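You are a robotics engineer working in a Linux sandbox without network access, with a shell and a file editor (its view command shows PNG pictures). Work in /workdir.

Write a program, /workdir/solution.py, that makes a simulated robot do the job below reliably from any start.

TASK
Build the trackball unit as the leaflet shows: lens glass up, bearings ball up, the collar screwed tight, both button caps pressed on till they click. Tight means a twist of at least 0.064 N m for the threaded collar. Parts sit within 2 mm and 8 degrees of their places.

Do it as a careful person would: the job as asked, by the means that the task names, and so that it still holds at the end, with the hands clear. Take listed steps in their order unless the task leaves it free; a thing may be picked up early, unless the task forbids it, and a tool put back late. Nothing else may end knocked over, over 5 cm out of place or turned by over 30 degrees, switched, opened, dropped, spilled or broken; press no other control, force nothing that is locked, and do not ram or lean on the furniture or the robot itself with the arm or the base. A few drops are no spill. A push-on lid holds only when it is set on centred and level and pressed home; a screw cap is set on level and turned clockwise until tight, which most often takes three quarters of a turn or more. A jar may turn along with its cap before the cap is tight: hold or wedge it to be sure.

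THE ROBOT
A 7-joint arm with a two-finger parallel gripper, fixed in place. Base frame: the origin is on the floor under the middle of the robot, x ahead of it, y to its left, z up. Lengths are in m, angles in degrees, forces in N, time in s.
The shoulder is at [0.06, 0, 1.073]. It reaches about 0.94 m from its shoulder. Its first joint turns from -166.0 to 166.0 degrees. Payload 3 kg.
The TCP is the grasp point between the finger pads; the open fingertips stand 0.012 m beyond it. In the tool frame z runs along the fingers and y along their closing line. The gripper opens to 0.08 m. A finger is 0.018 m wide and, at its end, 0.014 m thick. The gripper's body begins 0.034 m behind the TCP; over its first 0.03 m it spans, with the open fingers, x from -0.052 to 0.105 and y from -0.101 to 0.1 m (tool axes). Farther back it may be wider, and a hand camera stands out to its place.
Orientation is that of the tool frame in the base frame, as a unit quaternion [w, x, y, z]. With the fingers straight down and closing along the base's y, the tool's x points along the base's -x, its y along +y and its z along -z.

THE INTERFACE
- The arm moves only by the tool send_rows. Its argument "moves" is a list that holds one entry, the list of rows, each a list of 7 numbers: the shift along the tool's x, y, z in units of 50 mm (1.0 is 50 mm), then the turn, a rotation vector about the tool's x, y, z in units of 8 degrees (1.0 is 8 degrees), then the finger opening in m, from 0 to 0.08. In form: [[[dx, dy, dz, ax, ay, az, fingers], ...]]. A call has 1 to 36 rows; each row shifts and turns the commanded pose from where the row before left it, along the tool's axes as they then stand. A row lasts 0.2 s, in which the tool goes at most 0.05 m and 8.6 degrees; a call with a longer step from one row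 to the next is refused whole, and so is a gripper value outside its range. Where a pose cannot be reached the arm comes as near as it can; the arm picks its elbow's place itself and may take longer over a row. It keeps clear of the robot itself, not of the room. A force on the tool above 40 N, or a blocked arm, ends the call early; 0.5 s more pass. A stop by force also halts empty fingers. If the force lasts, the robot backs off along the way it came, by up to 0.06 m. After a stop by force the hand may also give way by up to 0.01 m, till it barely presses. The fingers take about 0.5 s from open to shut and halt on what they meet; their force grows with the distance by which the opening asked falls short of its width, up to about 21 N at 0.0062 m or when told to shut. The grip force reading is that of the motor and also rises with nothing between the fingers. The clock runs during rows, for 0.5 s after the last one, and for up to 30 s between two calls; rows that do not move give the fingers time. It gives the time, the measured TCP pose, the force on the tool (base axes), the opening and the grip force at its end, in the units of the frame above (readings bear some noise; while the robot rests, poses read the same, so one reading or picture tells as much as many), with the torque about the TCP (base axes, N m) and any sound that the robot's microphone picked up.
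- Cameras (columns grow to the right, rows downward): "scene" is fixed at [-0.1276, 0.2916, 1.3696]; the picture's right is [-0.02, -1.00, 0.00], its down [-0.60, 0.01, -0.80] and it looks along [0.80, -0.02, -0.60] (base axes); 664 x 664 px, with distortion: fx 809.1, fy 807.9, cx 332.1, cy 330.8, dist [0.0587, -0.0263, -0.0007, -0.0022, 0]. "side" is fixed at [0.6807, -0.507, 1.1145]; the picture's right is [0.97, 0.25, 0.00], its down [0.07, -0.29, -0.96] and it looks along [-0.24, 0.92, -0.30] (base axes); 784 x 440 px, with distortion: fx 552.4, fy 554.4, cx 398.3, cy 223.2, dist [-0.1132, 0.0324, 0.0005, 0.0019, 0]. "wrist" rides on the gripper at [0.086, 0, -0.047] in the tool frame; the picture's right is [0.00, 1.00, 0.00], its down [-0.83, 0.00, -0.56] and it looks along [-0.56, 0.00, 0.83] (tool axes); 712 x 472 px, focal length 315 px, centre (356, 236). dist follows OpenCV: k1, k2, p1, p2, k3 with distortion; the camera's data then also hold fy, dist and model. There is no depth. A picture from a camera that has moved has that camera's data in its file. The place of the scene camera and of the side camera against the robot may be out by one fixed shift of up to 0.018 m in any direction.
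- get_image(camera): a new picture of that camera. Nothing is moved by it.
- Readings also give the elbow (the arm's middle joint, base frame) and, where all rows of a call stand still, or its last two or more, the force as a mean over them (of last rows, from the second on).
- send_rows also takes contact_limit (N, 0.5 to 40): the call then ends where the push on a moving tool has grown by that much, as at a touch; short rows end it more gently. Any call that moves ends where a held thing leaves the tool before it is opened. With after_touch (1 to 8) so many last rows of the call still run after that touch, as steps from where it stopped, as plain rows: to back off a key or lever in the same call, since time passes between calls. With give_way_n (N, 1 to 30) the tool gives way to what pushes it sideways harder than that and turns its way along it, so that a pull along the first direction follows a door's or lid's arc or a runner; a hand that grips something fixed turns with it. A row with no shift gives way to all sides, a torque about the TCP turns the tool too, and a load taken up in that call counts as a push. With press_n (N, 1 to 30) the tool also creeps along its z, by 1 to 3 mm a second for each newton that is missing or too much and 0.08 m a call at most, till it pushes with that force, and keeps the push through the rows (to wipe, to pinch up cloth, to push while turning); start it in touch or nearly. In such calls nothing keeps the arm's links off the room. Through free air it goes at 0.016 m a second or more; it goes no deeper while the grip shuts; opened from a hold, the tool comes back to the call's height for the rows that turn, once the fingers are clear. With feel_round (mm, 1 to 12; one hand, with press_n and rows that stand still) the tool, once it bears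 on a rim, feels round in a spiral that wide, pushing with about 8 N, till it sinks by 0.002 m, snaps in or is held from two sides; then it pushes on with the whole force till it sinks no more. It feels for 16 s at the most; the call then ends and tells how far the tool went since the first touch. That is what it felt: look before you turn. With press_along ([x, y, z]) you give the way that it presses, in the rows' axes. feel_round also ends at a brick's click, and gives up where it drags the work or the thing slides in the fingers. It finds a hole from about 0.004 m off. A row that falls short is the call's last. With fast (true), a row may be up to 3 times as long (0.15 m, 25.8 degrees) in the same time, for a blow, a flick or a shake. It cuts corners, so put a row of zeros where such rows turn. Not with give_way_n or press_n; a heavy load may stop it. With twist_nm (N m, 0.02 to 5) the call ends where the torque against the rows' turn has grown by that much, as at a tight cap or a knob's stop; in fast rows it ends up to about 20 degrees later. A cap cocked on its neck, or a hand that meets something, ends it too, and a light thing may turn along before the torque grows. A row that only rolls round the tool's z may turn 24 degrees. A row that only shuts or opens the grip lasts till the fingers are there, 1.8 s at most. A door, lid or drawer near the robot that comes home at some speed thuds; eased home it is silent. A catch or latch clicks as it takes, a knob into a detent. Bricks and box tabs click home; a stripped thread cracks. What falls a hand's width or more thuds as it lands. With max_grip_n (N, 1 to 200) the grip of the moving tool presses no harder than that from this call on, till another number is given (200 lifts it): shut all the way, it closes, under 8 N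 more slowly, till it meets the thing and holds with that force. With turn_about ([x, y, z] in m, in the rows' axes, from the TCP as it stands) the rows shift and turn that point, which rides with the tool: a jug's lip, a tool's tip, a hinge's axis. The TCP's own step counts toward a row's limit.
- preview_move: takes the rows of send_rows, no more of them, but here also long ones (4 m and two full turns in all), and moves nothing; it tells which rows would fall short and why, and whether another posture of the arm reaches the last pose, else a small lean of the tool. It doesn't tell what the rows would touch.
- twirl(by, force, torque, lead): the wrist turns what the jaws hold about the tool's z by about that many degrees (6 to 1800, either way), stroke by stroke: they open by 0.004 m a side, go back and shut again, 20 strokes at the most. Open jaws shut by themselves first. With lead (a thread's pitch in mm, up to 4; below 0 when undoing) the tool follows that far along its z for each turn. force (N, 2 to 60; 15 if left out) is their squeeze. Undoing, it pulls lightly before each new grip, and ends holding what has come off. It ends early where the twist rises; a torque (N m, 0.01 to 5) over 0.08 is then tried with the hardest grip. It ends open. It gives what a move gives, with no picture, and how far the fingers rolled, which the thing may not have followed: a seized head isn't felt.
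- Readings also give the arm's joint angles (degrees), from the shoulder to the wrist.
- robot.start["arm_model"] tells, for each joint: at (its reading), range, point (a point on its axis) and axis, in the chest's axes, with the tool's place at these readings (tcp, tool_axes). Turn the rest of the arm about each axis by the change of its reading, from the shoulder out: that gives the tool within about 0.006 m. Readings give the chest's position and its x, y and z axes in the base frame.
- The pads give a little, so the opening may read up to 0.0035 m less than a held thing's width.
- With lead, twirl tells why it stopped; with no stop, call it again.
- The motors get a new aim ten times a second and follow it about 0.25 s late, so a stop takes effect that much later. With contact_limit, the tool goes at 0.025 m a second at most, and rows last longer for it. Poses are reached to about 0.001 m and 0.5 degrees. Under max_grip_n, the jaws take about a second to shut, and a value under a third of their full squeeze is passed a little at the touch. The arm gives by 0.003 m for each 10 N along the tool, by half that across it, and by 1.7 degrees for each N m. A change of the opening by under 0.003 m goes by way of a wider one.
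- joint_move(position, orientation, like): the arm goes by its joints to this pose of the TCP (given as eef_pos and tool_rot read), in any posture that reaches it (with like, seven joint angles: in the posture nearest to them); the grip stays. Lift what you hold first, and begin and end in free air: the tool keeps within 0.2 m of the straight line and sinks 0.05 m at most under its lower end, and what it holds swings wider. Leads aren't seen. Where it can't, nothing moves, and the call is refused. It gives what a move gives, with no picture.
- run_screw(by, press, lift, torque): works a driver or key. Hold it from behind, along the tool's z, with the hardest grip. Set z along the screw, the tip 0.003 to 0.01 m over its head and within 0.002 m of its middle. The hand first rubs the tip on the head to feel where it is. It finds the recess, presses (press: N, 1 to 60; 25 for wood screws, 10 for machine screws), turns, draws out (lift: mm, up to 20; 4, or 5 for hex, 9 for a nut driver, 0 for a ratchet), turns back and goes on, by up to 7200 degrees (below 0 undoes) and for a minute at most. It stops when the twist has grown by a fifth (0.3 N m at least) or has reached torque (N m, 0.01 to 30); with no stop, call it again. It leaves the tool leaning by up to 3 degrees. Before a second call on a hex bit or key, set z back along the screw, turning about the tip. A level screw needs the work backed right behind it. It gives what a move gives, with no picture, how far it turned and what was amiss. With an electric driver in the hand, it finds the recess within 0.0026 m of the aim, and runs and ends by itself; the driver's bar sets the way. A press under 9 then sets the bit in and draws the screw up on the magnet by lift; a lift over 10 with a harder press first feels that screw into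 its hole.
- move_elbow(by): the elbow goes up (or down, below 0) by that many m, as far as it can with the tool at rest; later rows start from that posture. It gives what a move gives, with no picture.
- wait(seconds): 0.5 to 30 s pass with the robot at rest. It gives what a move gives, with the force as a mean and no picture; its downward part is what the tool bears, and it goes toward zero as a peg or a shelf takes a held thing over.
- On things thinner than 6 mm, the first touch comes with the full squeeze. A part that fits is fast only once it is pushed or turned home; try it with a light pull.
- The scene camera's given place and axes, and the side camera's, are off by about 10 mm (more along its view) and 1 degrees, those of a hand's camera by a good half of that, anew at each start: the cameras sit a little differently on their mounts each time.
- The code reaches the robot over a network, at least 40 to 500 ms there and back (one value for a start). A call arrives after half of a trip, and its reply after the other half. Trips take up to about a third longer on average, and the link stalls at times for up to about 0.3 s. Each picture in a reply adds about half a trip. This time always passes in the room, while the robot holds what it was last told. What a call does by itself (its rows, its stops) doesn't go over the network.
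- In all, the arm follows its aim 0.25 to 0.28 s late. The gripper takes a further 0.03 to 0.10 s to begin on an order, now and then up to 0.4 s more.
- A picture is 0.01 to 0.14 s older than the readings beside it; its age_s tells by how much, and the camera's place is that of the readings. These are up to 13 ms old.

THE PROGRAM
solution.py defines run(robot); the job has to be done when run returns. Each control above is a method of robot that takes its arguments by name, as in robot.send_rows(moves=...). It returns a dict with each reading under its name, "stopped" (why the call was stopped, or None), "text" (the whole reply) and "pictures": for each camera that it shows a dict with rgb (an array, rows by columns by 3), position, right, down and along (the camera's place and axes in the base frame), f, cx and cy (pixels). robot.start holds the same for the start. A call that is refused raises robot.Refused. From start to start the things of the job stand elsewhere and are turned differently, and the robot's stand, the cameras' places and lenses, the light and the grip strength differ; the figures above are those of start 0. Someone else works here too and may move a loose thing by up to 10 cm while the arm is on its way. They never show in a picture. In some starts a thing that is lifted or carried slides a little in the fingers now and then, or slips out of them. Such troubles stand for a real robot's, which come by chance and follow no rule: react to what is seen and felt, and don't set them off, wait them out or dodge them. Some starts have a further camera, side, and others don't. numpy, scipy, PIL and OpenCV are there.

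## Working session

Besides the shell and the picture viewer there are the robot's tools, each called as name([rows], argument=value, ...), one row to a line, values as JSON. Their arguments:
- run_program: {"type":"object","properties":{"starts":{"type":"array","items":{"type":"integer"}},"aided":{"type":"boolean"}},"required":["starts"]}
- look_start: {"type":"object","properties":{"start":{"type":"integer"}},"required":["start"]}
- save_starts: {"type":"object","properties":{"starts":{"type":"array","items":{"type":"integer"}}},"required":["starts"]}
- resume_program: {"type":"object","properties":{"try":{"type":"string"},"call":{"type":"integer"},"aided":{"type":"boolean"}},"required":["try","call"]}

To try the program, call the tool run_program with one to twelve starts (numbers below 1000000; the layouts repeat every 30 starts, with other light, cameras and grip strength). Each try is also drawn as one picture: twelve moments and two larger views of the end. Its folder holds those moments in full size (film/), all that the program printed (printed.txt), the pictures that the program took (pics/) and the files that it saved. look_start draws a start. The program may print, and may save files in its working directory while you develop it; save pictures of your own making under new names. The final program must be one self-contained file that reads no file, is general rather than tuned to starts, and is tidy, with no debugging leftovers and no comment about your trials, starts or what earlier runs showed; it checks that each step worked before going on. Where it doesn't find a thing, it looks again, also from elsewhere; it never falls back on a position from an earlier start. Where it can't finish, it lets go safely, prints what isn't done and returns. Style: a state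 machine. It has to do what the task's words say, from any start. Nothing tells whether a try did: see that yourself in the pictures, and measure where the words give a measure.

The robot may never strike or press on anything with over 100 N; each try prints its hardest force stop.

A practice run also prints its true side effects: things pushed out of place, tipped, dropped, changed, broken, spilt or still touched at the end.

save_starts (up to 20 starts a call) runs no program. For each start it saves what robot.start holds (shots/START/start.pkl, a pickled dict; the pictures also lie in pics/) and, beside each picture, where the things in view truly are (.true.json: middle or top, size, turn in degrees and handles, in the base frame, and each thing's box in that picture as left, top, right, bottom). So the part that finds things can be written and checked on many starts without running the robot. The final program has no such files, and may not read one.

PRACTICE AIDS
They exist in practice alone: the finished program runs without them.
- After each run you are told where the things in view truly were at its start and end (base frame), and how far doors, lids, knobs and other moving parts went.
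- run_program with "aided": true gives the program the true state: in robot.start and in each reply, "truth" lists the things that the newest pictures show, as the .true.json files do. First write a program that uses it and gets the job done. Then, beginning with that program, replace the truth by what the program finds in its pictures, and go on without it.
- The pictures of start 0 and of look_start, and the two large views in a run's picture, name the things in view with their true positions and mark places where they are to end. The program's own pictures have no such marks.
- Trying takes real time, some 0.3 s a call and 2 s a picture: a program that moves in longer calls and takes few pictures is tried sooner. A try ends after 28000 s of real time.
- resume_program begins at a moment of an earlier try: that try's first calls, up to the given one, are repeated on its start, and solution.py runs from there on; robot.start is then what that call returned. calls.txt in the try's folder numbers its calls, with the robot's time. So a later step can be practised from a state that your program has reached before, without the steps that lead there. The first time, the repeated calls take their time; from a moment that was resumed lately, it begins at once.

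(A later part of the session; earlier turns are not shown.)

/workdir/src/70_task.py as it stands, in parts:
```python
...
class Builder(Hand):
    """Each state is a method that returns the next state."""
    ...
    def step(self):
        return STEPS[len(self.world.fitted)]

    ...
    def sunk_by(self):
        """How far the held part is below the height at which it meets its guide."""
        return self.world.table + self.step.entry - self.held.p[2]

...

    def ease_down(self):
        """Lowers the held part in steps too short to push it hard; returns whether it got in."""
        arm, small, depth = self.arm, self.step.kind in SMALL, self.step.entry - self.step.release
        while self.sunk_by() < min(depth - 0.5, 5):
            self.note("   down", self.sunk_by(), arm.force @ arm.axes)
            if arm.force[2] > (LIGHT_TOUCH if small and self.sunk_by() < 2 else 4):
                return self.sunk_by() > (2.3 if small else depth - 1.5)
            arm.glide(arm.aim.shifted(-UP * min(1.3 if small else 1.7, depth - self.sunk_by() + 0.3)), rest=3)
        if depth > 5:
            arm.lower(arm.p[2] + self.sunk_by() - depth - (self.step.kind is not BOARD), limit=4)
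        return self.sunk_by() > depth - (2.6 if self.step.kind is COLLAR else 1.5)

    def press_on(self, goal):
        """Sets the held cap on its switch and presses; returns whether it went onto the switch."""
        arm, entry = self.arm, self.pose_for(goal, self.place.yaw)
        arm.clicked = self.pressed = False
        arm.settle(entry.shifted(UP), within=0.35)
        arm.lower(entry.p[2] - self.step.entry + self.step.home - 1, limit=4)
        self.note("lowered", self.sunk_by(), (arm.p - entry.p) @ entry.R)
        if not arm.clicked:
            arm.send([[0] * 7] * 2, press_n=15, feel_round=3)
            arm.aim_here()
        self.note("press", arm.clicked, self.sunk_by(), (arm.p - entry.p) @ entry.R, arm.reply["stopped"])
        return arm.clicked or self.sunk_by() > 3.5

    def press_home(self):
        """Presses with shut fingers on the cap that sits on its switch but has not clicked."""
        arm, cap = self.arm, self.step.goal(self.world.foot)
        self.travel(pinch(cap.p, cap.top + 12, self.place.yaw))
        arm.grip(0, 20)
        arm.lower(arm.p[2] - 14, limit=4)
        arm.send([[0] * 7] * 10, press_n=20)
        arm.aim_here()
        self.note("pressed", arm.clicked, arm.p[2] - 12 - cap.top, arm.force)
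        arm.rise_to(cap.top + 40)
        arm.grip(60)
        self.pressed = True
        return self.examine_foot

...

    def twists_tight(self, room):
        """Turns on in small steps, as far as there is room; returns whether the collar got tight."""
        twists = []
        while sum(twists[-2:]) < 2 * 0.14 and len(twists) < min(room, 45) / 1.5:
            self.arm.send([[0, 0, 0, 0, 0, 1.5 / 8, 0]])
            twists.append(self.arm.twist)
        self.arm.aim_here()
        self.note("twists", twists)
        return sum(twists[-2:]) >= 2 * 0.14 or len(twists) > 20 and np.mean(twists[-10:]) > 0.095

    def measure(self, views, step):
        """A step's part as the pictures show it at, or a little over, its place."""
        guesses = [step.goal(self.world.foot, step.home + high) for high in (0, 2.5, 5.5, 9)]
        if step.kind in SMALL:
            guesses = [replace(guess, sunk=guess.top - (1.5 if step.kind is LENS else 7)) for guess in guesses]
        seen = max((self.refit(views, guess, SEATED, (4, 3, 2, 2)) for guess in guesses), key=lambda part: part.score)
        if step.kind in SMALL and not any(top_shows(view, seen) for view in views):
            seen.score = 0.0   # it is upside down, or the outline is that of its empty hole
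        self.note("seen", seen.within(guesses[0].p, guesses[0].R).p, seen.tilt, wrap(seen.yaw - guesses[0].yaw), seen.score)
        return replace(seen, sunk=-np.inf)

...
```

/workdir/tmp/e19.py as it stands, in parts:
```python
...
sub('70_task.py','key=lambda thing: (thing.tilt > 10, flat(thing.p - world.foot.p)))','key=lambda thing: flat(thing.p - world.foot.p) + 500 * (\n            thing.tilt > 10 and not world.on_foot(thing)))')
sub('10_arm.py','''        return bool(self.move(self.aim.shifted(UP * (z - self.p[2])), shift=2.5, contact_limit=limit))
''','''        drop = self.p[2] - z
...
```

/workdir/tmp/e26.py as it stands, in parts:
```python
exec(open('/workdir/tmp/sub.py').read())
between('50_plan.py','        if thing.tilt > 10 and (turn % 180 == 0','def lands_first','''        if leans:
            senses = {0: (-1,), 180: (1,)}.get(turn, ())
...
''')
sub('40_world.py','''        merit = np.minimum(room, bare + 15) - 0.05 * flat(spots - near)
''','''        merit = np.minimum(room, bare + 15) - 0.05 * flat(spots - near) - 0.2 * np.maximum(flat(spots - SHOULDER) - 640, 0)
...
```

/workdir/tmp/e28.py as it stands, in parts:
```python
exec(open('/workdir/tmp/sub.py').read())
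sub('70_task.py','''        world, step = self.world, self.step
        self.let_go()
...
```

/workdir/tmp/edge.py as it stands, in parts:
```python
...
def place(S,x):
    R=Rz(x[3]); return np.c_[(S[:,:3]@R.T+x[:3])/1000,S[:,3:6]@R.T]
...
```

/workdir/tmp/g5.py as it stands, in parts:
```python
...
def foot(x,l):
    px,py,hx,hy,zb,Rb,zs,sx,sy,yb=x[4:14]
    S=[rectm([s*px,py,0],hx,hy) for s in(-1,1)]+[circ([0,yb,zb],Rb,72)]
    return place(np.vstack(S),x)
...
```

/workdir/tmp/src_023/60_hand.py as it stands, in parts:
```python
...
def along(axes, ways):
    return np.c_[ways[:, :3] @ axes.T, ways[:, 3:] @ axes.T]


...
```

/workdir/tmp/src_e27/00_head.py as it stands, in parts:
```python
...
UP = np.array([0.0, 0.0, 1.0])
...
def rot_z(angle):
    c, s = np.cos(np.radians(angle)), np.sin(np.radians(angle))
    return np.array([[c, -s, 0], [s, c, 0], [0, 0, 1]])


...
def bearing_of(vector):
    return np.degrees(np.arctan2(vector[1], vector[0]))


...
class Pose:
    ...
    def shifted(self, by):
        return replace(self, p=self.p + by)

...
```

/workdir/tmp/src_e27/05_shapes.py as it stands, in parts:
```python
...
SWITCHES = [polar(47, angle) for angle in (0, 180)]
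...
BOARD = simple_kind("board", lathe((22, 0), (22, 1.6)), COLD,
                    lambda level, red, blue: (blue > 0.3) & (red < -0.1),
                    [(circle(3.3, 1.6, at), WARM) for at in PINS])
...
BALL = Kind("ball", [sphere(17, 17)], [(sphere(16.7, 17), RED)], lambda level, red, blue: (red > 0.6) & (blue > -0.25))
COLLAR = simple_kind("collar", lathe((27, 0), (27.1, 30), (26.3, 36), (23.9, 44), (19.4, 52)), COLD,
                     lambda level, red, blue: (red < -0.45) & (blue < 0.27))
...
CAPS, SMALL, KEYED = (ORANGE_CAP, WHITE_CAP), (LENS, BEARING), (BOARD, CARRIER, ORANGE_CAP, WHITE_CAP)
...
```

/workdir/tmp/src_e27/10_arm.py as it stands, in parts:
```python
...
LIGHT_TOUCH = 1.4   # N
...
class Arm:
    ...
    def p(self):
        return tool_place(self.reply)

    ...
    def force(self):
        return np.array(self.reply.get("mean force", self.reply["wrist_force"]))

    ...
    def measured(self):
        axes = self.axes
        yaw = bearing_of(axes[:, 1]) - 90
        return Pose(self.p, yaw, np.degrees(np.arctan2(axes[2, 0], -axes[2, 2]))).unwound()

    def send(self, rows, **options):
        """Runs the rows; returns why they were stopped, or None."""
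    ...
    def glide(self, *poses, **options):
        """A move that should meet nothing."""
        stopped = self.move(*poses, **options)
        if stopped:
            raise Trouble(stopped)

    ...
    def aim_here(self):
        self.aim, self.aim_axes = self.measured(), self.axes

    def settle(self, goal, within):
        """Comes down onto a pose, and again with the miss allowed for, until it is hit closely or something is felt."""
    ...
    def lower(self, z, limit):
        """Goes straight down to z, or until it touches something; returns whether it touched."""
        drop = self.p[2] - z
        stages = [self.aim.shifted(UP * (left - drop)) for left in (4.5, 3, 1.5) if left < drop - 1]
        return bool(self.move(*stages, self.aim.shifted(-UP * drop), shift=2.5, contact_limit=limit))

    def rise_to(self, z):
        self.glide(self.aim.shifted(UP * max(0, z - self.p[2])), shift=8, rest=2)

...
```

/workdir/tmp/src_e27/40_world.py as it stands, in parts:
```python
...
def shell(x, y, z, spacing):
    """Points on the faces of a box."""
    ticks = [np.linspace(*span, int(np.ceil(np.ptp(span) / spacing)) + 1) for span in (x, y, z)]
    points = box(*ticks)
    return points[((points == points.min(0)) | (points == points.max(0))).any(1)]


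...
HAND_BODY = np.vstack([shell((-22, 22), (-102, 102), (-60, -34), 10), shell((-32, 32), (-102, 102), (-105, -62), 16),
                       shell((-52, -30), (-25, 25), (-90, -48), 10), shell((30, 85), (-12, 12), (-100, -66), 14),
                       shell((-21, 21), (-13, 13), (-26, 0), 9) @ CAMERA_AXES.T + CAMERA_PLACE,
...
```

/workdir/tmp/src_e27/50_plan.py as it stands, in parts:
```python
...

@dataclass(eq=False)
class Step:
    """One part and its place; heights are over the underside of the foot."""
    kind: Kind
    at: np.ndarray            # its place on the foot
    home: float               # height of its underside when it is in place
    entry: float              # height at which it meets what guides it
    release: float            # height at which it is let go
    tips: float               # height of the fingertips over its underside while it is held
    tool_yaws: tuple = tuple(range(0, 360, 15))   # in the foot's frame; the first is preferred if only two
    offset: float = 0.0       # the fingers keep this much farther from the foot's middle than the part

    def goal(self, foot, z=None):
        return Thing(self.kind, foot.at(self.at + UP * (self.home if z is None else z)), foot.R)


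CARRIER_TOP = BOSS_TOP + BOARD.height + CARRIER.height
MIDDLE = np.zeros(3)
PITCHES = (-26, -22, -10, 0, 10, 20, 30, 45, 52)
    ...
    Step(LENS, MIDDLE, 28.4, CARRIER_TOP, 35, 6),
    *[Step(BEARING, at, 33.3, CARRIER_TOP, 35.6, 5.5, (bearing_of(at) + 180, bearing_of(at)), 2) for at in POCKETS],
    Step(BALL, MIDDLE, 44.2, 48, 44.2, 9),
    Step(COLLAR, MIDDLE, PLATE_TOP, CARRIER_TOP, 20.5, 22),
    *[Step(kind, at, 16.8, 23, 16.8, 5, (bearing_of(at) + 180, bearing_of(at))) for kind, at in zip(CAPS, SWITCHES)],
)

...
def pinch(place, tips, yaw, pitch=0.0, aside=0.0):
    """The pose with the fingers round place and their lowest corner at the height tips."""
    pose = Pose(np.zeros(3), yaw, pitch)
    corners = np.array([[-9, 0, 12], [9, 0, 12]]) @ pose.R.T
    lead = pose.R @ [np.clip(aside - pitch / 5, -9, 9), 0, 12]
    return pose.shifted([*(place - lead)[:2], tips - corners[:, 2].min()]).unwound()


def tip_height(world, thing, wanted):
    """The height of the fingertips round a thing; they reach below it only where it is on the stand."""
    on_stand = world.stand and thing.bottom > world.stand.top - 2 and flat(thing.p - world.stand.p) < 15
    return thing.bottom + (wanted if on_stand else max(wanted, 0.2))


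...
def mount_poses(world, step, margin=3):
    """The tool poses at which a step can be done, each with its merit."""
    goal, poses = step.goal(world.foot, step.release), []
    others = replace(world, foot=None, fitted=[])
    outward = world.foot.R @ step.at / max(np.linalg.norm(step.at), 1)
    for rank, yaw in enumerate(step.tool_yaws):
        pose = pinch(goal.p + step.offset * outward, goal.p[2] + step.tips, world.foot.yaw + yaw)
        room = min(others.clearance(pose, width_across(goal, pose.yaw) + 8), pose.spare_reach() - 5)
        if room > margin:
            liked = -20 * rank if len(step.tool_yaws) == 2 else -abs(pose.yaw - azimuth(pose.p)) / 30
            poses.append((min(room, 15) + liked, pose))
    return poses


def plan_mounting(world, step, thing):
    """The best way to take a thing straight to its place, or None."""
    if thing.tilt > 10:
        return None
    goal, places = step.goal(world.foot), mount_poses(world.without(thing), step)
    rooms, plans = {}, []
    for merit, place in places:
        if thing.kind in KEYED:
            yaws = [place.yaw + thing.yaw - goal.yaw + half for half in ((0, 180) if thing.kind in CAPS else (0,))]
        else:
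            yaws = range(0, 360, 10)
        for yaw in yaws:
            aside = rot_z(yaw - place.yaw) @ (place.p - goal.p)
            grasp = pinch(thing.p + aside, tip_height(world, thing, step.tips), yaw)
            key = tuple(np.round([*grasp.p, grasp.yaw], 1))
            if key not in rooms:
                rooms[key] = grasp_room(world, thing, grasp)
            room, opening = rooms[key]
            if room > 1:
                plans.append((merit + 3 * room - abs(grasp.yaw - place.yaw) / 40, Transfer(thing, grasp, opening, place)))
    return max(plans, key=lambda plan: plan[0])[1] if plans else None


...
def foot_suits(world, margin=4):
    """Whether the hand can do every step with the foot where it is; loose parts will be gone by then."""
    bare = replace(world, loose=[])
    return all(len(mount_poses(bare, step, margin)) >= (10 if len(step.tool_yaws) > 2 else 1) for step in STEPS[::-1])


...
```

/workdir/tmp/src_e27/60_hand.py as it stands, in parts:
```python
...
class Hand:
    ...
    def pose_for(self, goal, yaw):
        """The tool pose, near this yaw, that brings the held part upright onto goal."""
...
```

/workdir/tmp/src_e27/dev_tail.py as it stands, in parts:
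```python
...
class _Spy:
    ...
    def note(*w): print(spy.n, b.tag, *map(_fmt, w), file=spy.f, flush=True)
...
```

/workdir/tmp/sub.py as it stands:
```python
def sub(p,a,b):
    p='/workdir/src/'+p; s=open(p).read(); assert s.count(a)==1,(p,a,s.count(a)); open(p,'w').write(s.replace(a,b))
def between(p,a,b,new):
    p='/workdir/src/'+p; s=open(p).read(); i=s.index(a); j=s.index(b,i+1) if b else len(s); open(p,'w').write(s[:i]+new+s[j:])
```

View /workdir/runs/039_start134/film/11_752s.png

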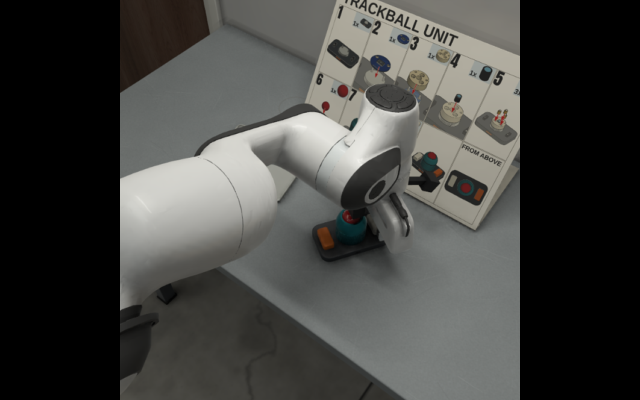

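```bash
cd /workdir && cat > tmp/e29.py <<'EOF'
exec(open('/workdir/tmp/sub.py').read())
sub('40_world.py','shell((-52, -30), (-25, 25), (-90, -48), 10)','shell((-52, -30), (-25, 25), (-90, -44.5), 10)')
sub('50_plan.py','''    tool_yaws: tuple = tuple(range(0, 360, 15))   # in the foot's frame; the first is preferred if only two
''','''    stances: tuple = tuple((yaw, 0) for yaw in range(0, 360, 15))   # the tool's yaw to the foot, and its pitch
''')
sub('50_plan.py','''@dataclass(eq=False)
class Step:''','''def radial_stances(at, pitch=0):
    """With the camera outside, which is preferred, or over the foot."""
    return (bearing_of(at) + 180, pitch), (bearing_of(at), 0)


@dataclass(eq=False)
class Step:''')
sub('50_plan.py','''35.6, 5.5, (bearing_of(at) + 180, bearing_of(at)), 2)''','''35.6, 5.5, radial_stances(at), 2)''')
sub('50_plan.py','''    Step(BALL, MIDDLE, 44.2, 48, 44.2, 9),
''','''    Step(BALL, MIDDLE, 44.2, 48, 45.4, 9),
''')
sub('50_plan.py','''    *[Step(kind, at, 16.8, 23, 16.8, 5, (bearing_of(at) + 180, bearing_of(at))) for kind, at in zip(CAPS, SWITCHES)],
''','''    # The hand leans outward over a cap, or its back would bear on the ball.
    *[Step(kind, at, 16.8, 23, 16.8, 5.5, radial_stances(at, -3.5)) for kind, at in zip(CAPS, SWITCHES)],
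''')
sub('50_plan.py','''    for rank, yaw in enumerate(step.tool_yaws):
        pose = pinch(goal.p + step.offset * outward, goal.p[2] + step.tips, world.foot.yaw + yaw)
''','''    for rank, (yaw, pitch) in enumerate(step.stances):
        pose = pinch(goal.p + step.offset * outward, goal.p[2] + step.tips, world.foot.yaw + yaw, pitch)
''')
sub('50_plan.py','if len(step.tool_yaws) == 2 else','if len(step.stances) == 2 else')
sub('50_plan.py','if len(step.tool_yaws) > 2 else','if len(step.stances) > 2 else')
sub('50_plan.py','''            aside = rot_z(yaw - place.yaw) @ (place.p - goal.p)
            grasp = pinch(thing.p + aside, tip_height(world, thing, step.tips), yaw)
            key = tuple(np.round([*grasp.p, grasp.yaw], 1))
''','''            aside = rot_z(yaw - place.yaw) @ step.aside(world.foot)
            grasp = pinch(thing.p + aside, tip_height(world, thing, step.tips), yaw, place.pitch)
            key = tuple(np.round([*grasp.p, grasp.yaw, grasp.pitch], 1))
''')
sub('50_plan.py','''    outward = world.foot.R @ step.at / max(np.linalg.norm(step.at), 1)
''','')
sub('50_plan.py','goal.p + step.offset * outward,','goal.p + step.aside(world.foot),')
sub('50_plan.py','''(self.home if z is None else z)), foot.R)
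''','''(self.home if z is None else z)), foot.R)

    def aside(self, foot):
        return self.offset * foot.R @ self.at / max(np.linalg.norm(self.at), 1)
''')
between('70_task.py','    def ease_down(self):','    def press_home','''    def ease_down(self):
        """Lowers the held part in steps too short to push it hard; returns whether it got in."""
        arm, kind, depth = self.arm, self.step.kind, self.step.entry - self.step.release
        while self.sunk_by() < min(depth - 0.5, 5):
            self.note("   down", self.sunk_by(), arm.force @ arm.axes)
            delicate = kind is BALL or kind in SMALL and self.sunk_by() < 2   # a push would tip a bearing
            if arm.force[2] > (LIGHT_TOUCH if delicate else 4):
                return self.sunk_by() > (2.3 if kind in SMALL else depth - 1.5)
            stride = 1.3 if kind in (*SMALL, BALL) else 1.7
            arm.glide(arm.aim.shifted(-UP * min(stride, depth - self.sunk_by() + 0.3 * (kind is not BALL))), rest=3)
        if depth > 5:
            arm.lower(arm.p[2] + self.sunk_by() - depth - (kind is not BOARD), limit=4)
        return self.sunk_by() > depth - (2.6 if kind is COLLAR else 1.5)

    def press_on(self, goal):
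        """Sets the held cap on its switch and presses; returns whether it went onto the switch."""
        arm, entry = self.arm, self.pose_for(goal, self.place.yaw)
        arm.clicked = self.pressed = False
        arm.settle(entry.shifted(UP), within=0.35)
        arm.lower(entry.p[2] - self.step.entry + self.step.home - 1, limit=4)
        self.note("lowered", self.sunk_by(), (arm.p - entry.p) @ entry.R)
        if not arm.clicked:
            arm.press(15, **({} if self.sunk_by() > 3.5 else {"feel_round": 3}))
        self.note("press", arm.clicked, self.sunk_by(), (arm.p - entry.p) @ entry.R, arm.force @ entry.R, np.array(arm.reply["wrist_torque"]) @ entry.R, arm.aim.pitch)
        return arm.clicked or self.sunk_by() > 3.5

''')
sub('70_task.py','''        arm.send([[0] * 7] * 10, press_n=20)
        arm.aim_here()
''','''        arm.press(20)
''')
sub('10_arm.py','''    def rise_to(self, z):''','''    def press(self, force, **options):
        """Pushes straight down with the fingers shut on what they hold."""
        self.send([[0] * 7] * 6, press_n=force, press_along=(-UP @ self.axes).tolist(), **options)
        self.aim_here()

    def rise_to(self, z):''')
between('70_task.py','    def twists_tight','    def measure','''    def twists_tight(self, room):
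        """Turns on in small steps, as far as there is room; returns whether the collar got tight.

        The hand bears down meanwhile, so that the foot does not turn along.
        """
        twists = [0.0]
        while twists[-1] < 0.2 and sum(twists[-2:]) < 2 * 0.15 and len(twists) < min(room, 45) / 1.2:
            self.arm.send([[0, 0, 0, 0, 0, 1.2 / 8, 0]], press_n=6)
            twists.append(self.arm.twist)
        self.arm.aim_here()
        self.note("twists", twists)
        return twists[-1] >= 0.2 or sum(twists[-2:]) >= 2 * 0.15 or len(twists) > 20 and np.mean(twists[-10:]) > 0.095

''')
EOF
python3 tmp/e29.py && cat > tmp/x2.py <<'EOF'

def _tilts(self):
    T = self.robot.get_image(camera='wrist')['truth']
    return [t['tilt'] for t in T if 'bearing unit' in t['name']], [(t['centre'][:2], t['yaw']) for t in T if 'foot' in t['name'] or 'collar' in t['name']]
def _tw(self, room):
    arm = self.arm; print(_tilts(self), room)
    for k in range(30):
        arm.send([[0, 0, 0, 0, 0, 1.2 / 8, 0]], press_n=6)
        print(k, arm.twist, arm.force, arm.p.round(1), round(arm.measured().yaw, 1), arm.reply.get('heard'), arm.reply['stopped'], _tilts(self) if k % 3 == 2 else '')
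    raise KeyboardInterrupt
Builder.twists_tight = _tw
EOF
EXP=tmp/x2.py python3 mk.py 038_start144 308
```

```text
1705634
```

resume_program(try="runs/038_start144", call=308, aided=true)

```text
start 144: the program ran to its end; ended at 669 s after 73 calls; force stops 0; side effects: tb collar is still touched; picture: runs/040_start144/film.png
truly, at the start (base frame, m): weighted foot middle [0.658, 0.432, 0.757], turned 111.0 degrees; blue sensor board middle [0.438, 0.705, 0.755], turned -30.0 degrees; bearing carrier middle [0.815, 0.374, 0.747], turned -170.0 degrees; lens barrel middle [0.385, 0.451, 0.747], turned -42.0 degrees; ball bearing unit middle [0.274, 0.686, 0.748], turned 116.0 degrees; ball bearing unit middle [0.474, 0.649, 0.752], turned -151.0 degrees; ball bearing unit middle [0.404, 0.514, 0.748], turned -120.0 degrees; red ball middle [0.424, 0.418, 0.757], turned 152.0 degrees; threaded collar middle [0.532, 0.517, 0.766], turned -61.0 degrees; button cap middle [0.689, 0.189, 0.746], turned 108.0 degrees; button cap middle [0.661, 0.259, 0.746], turned 10.0 degrees; small parts tray middle [0.443, 0.656, 0.746], turned -50.0 degrees
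truly, at the end (base frame, m): weighted foot middle [0.657, 0.432, 0.757], turned 109.0 degrees; blue sensor board middle [0.657, 0.432, 0.766], turned 109.0 degrees; bearing carrier middle [0.657, 0.432, 0.772], turned 109.0 degrees; lens barrel middle [0.657, 0.432, 0.775], turned -48.0 degrees; ball bearing unit middle [0.66, 0.445, 0.782], turned 116.0 degrees; ball bearing unit middle [0.667, 0.423, 0.782], turned -148.0 degrees; ball bearing unit middle [0.644, 0.428, 0.782], turned -122.0 degrees; red ball middle [0.657, 0.432, 0.802], turned 145.0 degrees; threaded collar middle [0.657, 0.432, 0.782], turned -67.0 degrees; button cap middle [0.689, 0.189, 0.746], turned 108.0 degrees; button cap middle [0.661, 0.259, 0.746], turned 10.0 degrees; leaflet middle [0.71, 0.681, 0.873], turned -45.0 degrees; small parts tray middle [0.443, 0.656, 0.746], turned -50.0 degrees
 ([0.659, 0.433], -62.0)])
6 0.11 [-2.6 -1.2  4.8] [659.1 432.6 789.6] 37.7 None None 
7 0.12 [-2.9 -2.1  6.2] [659.1 432.6 789.6] 36.8 None None 
8 0.3 [-1.3 -1.1  6.5] [659.4 432.8 789.3] 35.7 None None ([0, 1, 0], [([0.659, 0.433], 112.0), ([0.659, 0.433], -64.0)])
9 0.25 [-2.6 -1.7  4.2] [659.4 433.2 788.9] 34.6 None None 
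10 0.39 [ 1.1 -0.7  4. ] [659.5 433.2 788.7] 33.6 None None 
11 0.37 [0.1 0.  5.8] [659.6 433.2 788.5] 32.3 None None ([0, 1, 0], [([0.659, 0.433], 112.0), ([0.659, 0.433], -64.0)])
12 0.26 [-1.2 -0.2  3.7] [659.6 433.2 788.2] 30.9 None None 
13 0.3 [ 0.5 -0.4  4.8] [659.8 433.2 787.9] 29.5 None None 
14 0.31 [0.8 0.  4.3] [659.7 433.2 787.8] 28.7 None None ([0, 1, 0], [([0.659, 0.433], 112.0), ([0.659, 0.433], -64.0)])
15 0.29 [-0.4 -0.9  7. ] [659.8 433.2 787.4] 27.4 None None 
16 0.29 [ 0.7 -0.3  3.6] [659.8 433.2 787.2] 26.2 None None 
17 0.35 [ 0.4 -0.5  7.2] [660.  433.2 787. ] 25.1 None None ([0, 1, 0], [([0.659, 0.433], 112.0), ([0.659, 0.433], -64.0)])
18 0.43 [ 0.3 -0.2  4.9] [660.  433.2 786.9] 23.8 None None 
19 0.38 [ 1.1 -0.2  6.4] [660.2 433.3 786.9] 22.8 None None 
20 0.41 [2.4 0.9 6. ] [660.6 433.3 786.9] 21.6 None None ([0, 1, 0], [([0.659, 0.433], 111.0), ([0.659, 0.433], -65.0)])
21 0.4 [2.8 2.6 5.8] [660.7 433.2 786.9] 20.3 None None 
22 0.34 [3.2 2.5 5.9] [661.  433.2 786.9] 19.0 None None 
23 0.34 [4.5 1.4 5.1] [661.6 433.3 787.1] 17.9 None None ([0, 1, 0], [([0.658, 0.432], 111.0), ([0.658, 0.432], -65.0)])
24 0.26 [3.9 0.3 5.7] [661.7 433.1 787.1] 16.4 None None 
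25 0.11 [ 0.4 -3.4  9.6] [661.6 432.9 787.1] 15.2 None None 
26 0.22 [ 6.8 -0.5  4.2] [662.  432.9 787.1] 14.0 None None ([0, 1, 0], [([0.658, 0.432], 110.0), ([0.658, 0.432], -66.0)])
27 0.29 [ 5.5 -0.7  4.2] [661.7 432.5 786.8] 12.7 None None 
28 0.32 [ 2.7 -0.6  5.5] [661.5 432.4 786.7] 11.7 None None 
29 0.49 [ 1.9 -2.5  5.3] [661.2 432.4 786.6] 10.9 None None ([0, 1, 0], [([0.657, 0.432], 109.0), ([0.657, 0.432], -67.0)])
Traceback (most recent call last):
  File "solution.py", line 2228, in run
    try: b.run(getattr(b, first))
         ~~~~~^^^^^^^^^^^^^^^^^^^
  File "solution.py", line 1729, in run
    state = state()
  File "solution.py", line 2214, in g
    try: return f()
                ~^^
  File "solution.py", line 1968, in tighten
    if stopped and self.twists_tight(arm.aim.yaw - yaws[0]):
                   ~~~~~~~~~~~~~~~~~^^^^^^^^^^^^^^^^^^^^^^^
  File "solution.py", line 2246, in _tw
    raise KeyboardInterrupt
KeyboardInterrupt
```

```bash
cd /workdir && ls && ls src tmp | head -150 && wc -l src/*.py && cat mk.py
```

```text
mk.py
pics
runs
shots
solution.py
src
start0
tmp
src:
00_head.py
05_shapes.py
10_arm.py
20_view.py
25_fit.py
30_find.py
40_world.py
50_plan.py
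60_hand.py
70_task.py
dev_survey.py
dev_tail.py

tmp:
a.png
b.png
base.py
base2.py
c.png
chk.py
d.png
dev.py
drops.py
e.png
e1.py
e10.py
e11.py
e12.py
e13.py
e14.py
e15.py
e16.py
e17.py
e18.py
e19.py
e2.py
e20.py
e21.py
e22.py
e23.py
e24.py
e25.py
e26.py
e27.py
e28.py
e29.py
e3.py
e4.py
e5.py
e6.py
e7.py
e8.py
e9.py
edge.py
edge2.py
ends.npy
g1.py
g2.py
g3.py
g4.py
g5.py
g6.py
g7.py
geo.py
held.pkl
held_new.txt
held_old.txt
judge.py
k0.npy
k1.npy
leaf.py
lens_old.txt
lg.sh
m0.png
m1.png
m2.png
m3.png
m4.png
mkexp.py
mm.png
mont.py
mounts.pkl
o.txt
o1.txt
resume.pkl
show.py
slides.py
src_020
src_023
src_e16
src_e18
src_e19
src_e2
src_e27
sub.py
t1.py
t10.py
t11.py
t12.py
t13.py
t14.py
t15.py
t16.py
t17.py
t18.py
t19.py
t2.py
t20.py
t21.py
t22.py
t23.py
t24.py
t25.py
t26.py
t27.py
t28.py
t29.py
t3.py
t30.py
t31.py
t32.py
t33.py
t34.py
t35.py
t36.py
t37.py
t38.py
t39.py
t4.py
t40.py
t41.py
t42.py
t43.py
t44.py
t45.py
t46.py
t47.py
t48.py
t49.py
t5.py
t50.py
t51.py
t52.py
t53.py
t54.py
t55.py
t6.py
t7.py
t8.py
   112 src/00_head.py
   220 src/05_shapes.py
   137 src/10_arm.py
   158 src/20_view.py
   128 src/25_fit.py
   303 src/30_find.py
   227 src/40_world.py
   224 src/50_plan.py
   170 src/60_hand.py
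   461 src/70_task.py
    22 src/dev_survey.py
    85 src/dev_tail.py
  2247 total
"""mk.py [final | RUN CALL]: assembles solution.py"""
import os,glob,sys,re,pickle,base64
src='\n'.join(open(f).read().rstrip('\n')+'\n\n' for f in sorted(glob.glob('/workdir/src/[0-9]*.py'))).rstrip('\n')+'\n'
if sys.argv[1:]==['final']: src=re.sub(r'(?m)^ *self\.note\(.*\n','',src)
else:
    body=src[src.index('class Builder'):]
    states=sorted(set(re.findall(r'self\.(\w+)(?![\w(.\[])',body)+['find_work','give_up'])&set(re.findall(r'    def (\w+)\(self\):',body))-{'step','sunk_by','straighten'})
    tail=open('/workdir/src/dev_tail.py').read(); res='None'; c0=0
    if sys.argv[1:]:
        ns={}; exec(src+'\nCALL0=0\n'+tail,ns)
        L=pickle.load(open(glob.glob(f'/workdir/runs/{sys.argv[1]}*/log.pkl')[0],'rb')); c0=int(sys.argv[2])
        st=ns['_loads'](L['snaps'][c0]); st['world'].top_view=ns['_loads'](L['top'])
        if sys.argv[3:]: st['_state']=sys.argv[3]
        tv=st['world'].top_view
        if tv is not None:
            tv.__dict__={k:v.astype('float32') for k,v in tv.__dict__.items() if k in ('points','level','red','blue')}
        pickle.dump(ns['_dumps'](st),open('/workdir/tmp/resume.pkl','wb'))
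        import zlib
        res=f"base64.b64encode(__import__('zlib').decompress(base64.b64decode({base64.b64encode(zlib.compress(ns['_dumps'](st)))!r})))"
    src+=tail+f'FAULTS={os.environ.get("FAULTS",0)}\nWEIGHTS={os.environ.get("WEIGHTS",[1,1,1,.5,.5,.5,1.3,1.3,1,1])}\nSTATES={states!r}\nCALL0={c0}\nRESUME={res}\n'
if os.environ.get('EXP'): src+=open(os.environ['EXP']).read()
open('/workdir/solution.py','w').write(src); compile(src,'solution.py','exec'); print(len(src))
```

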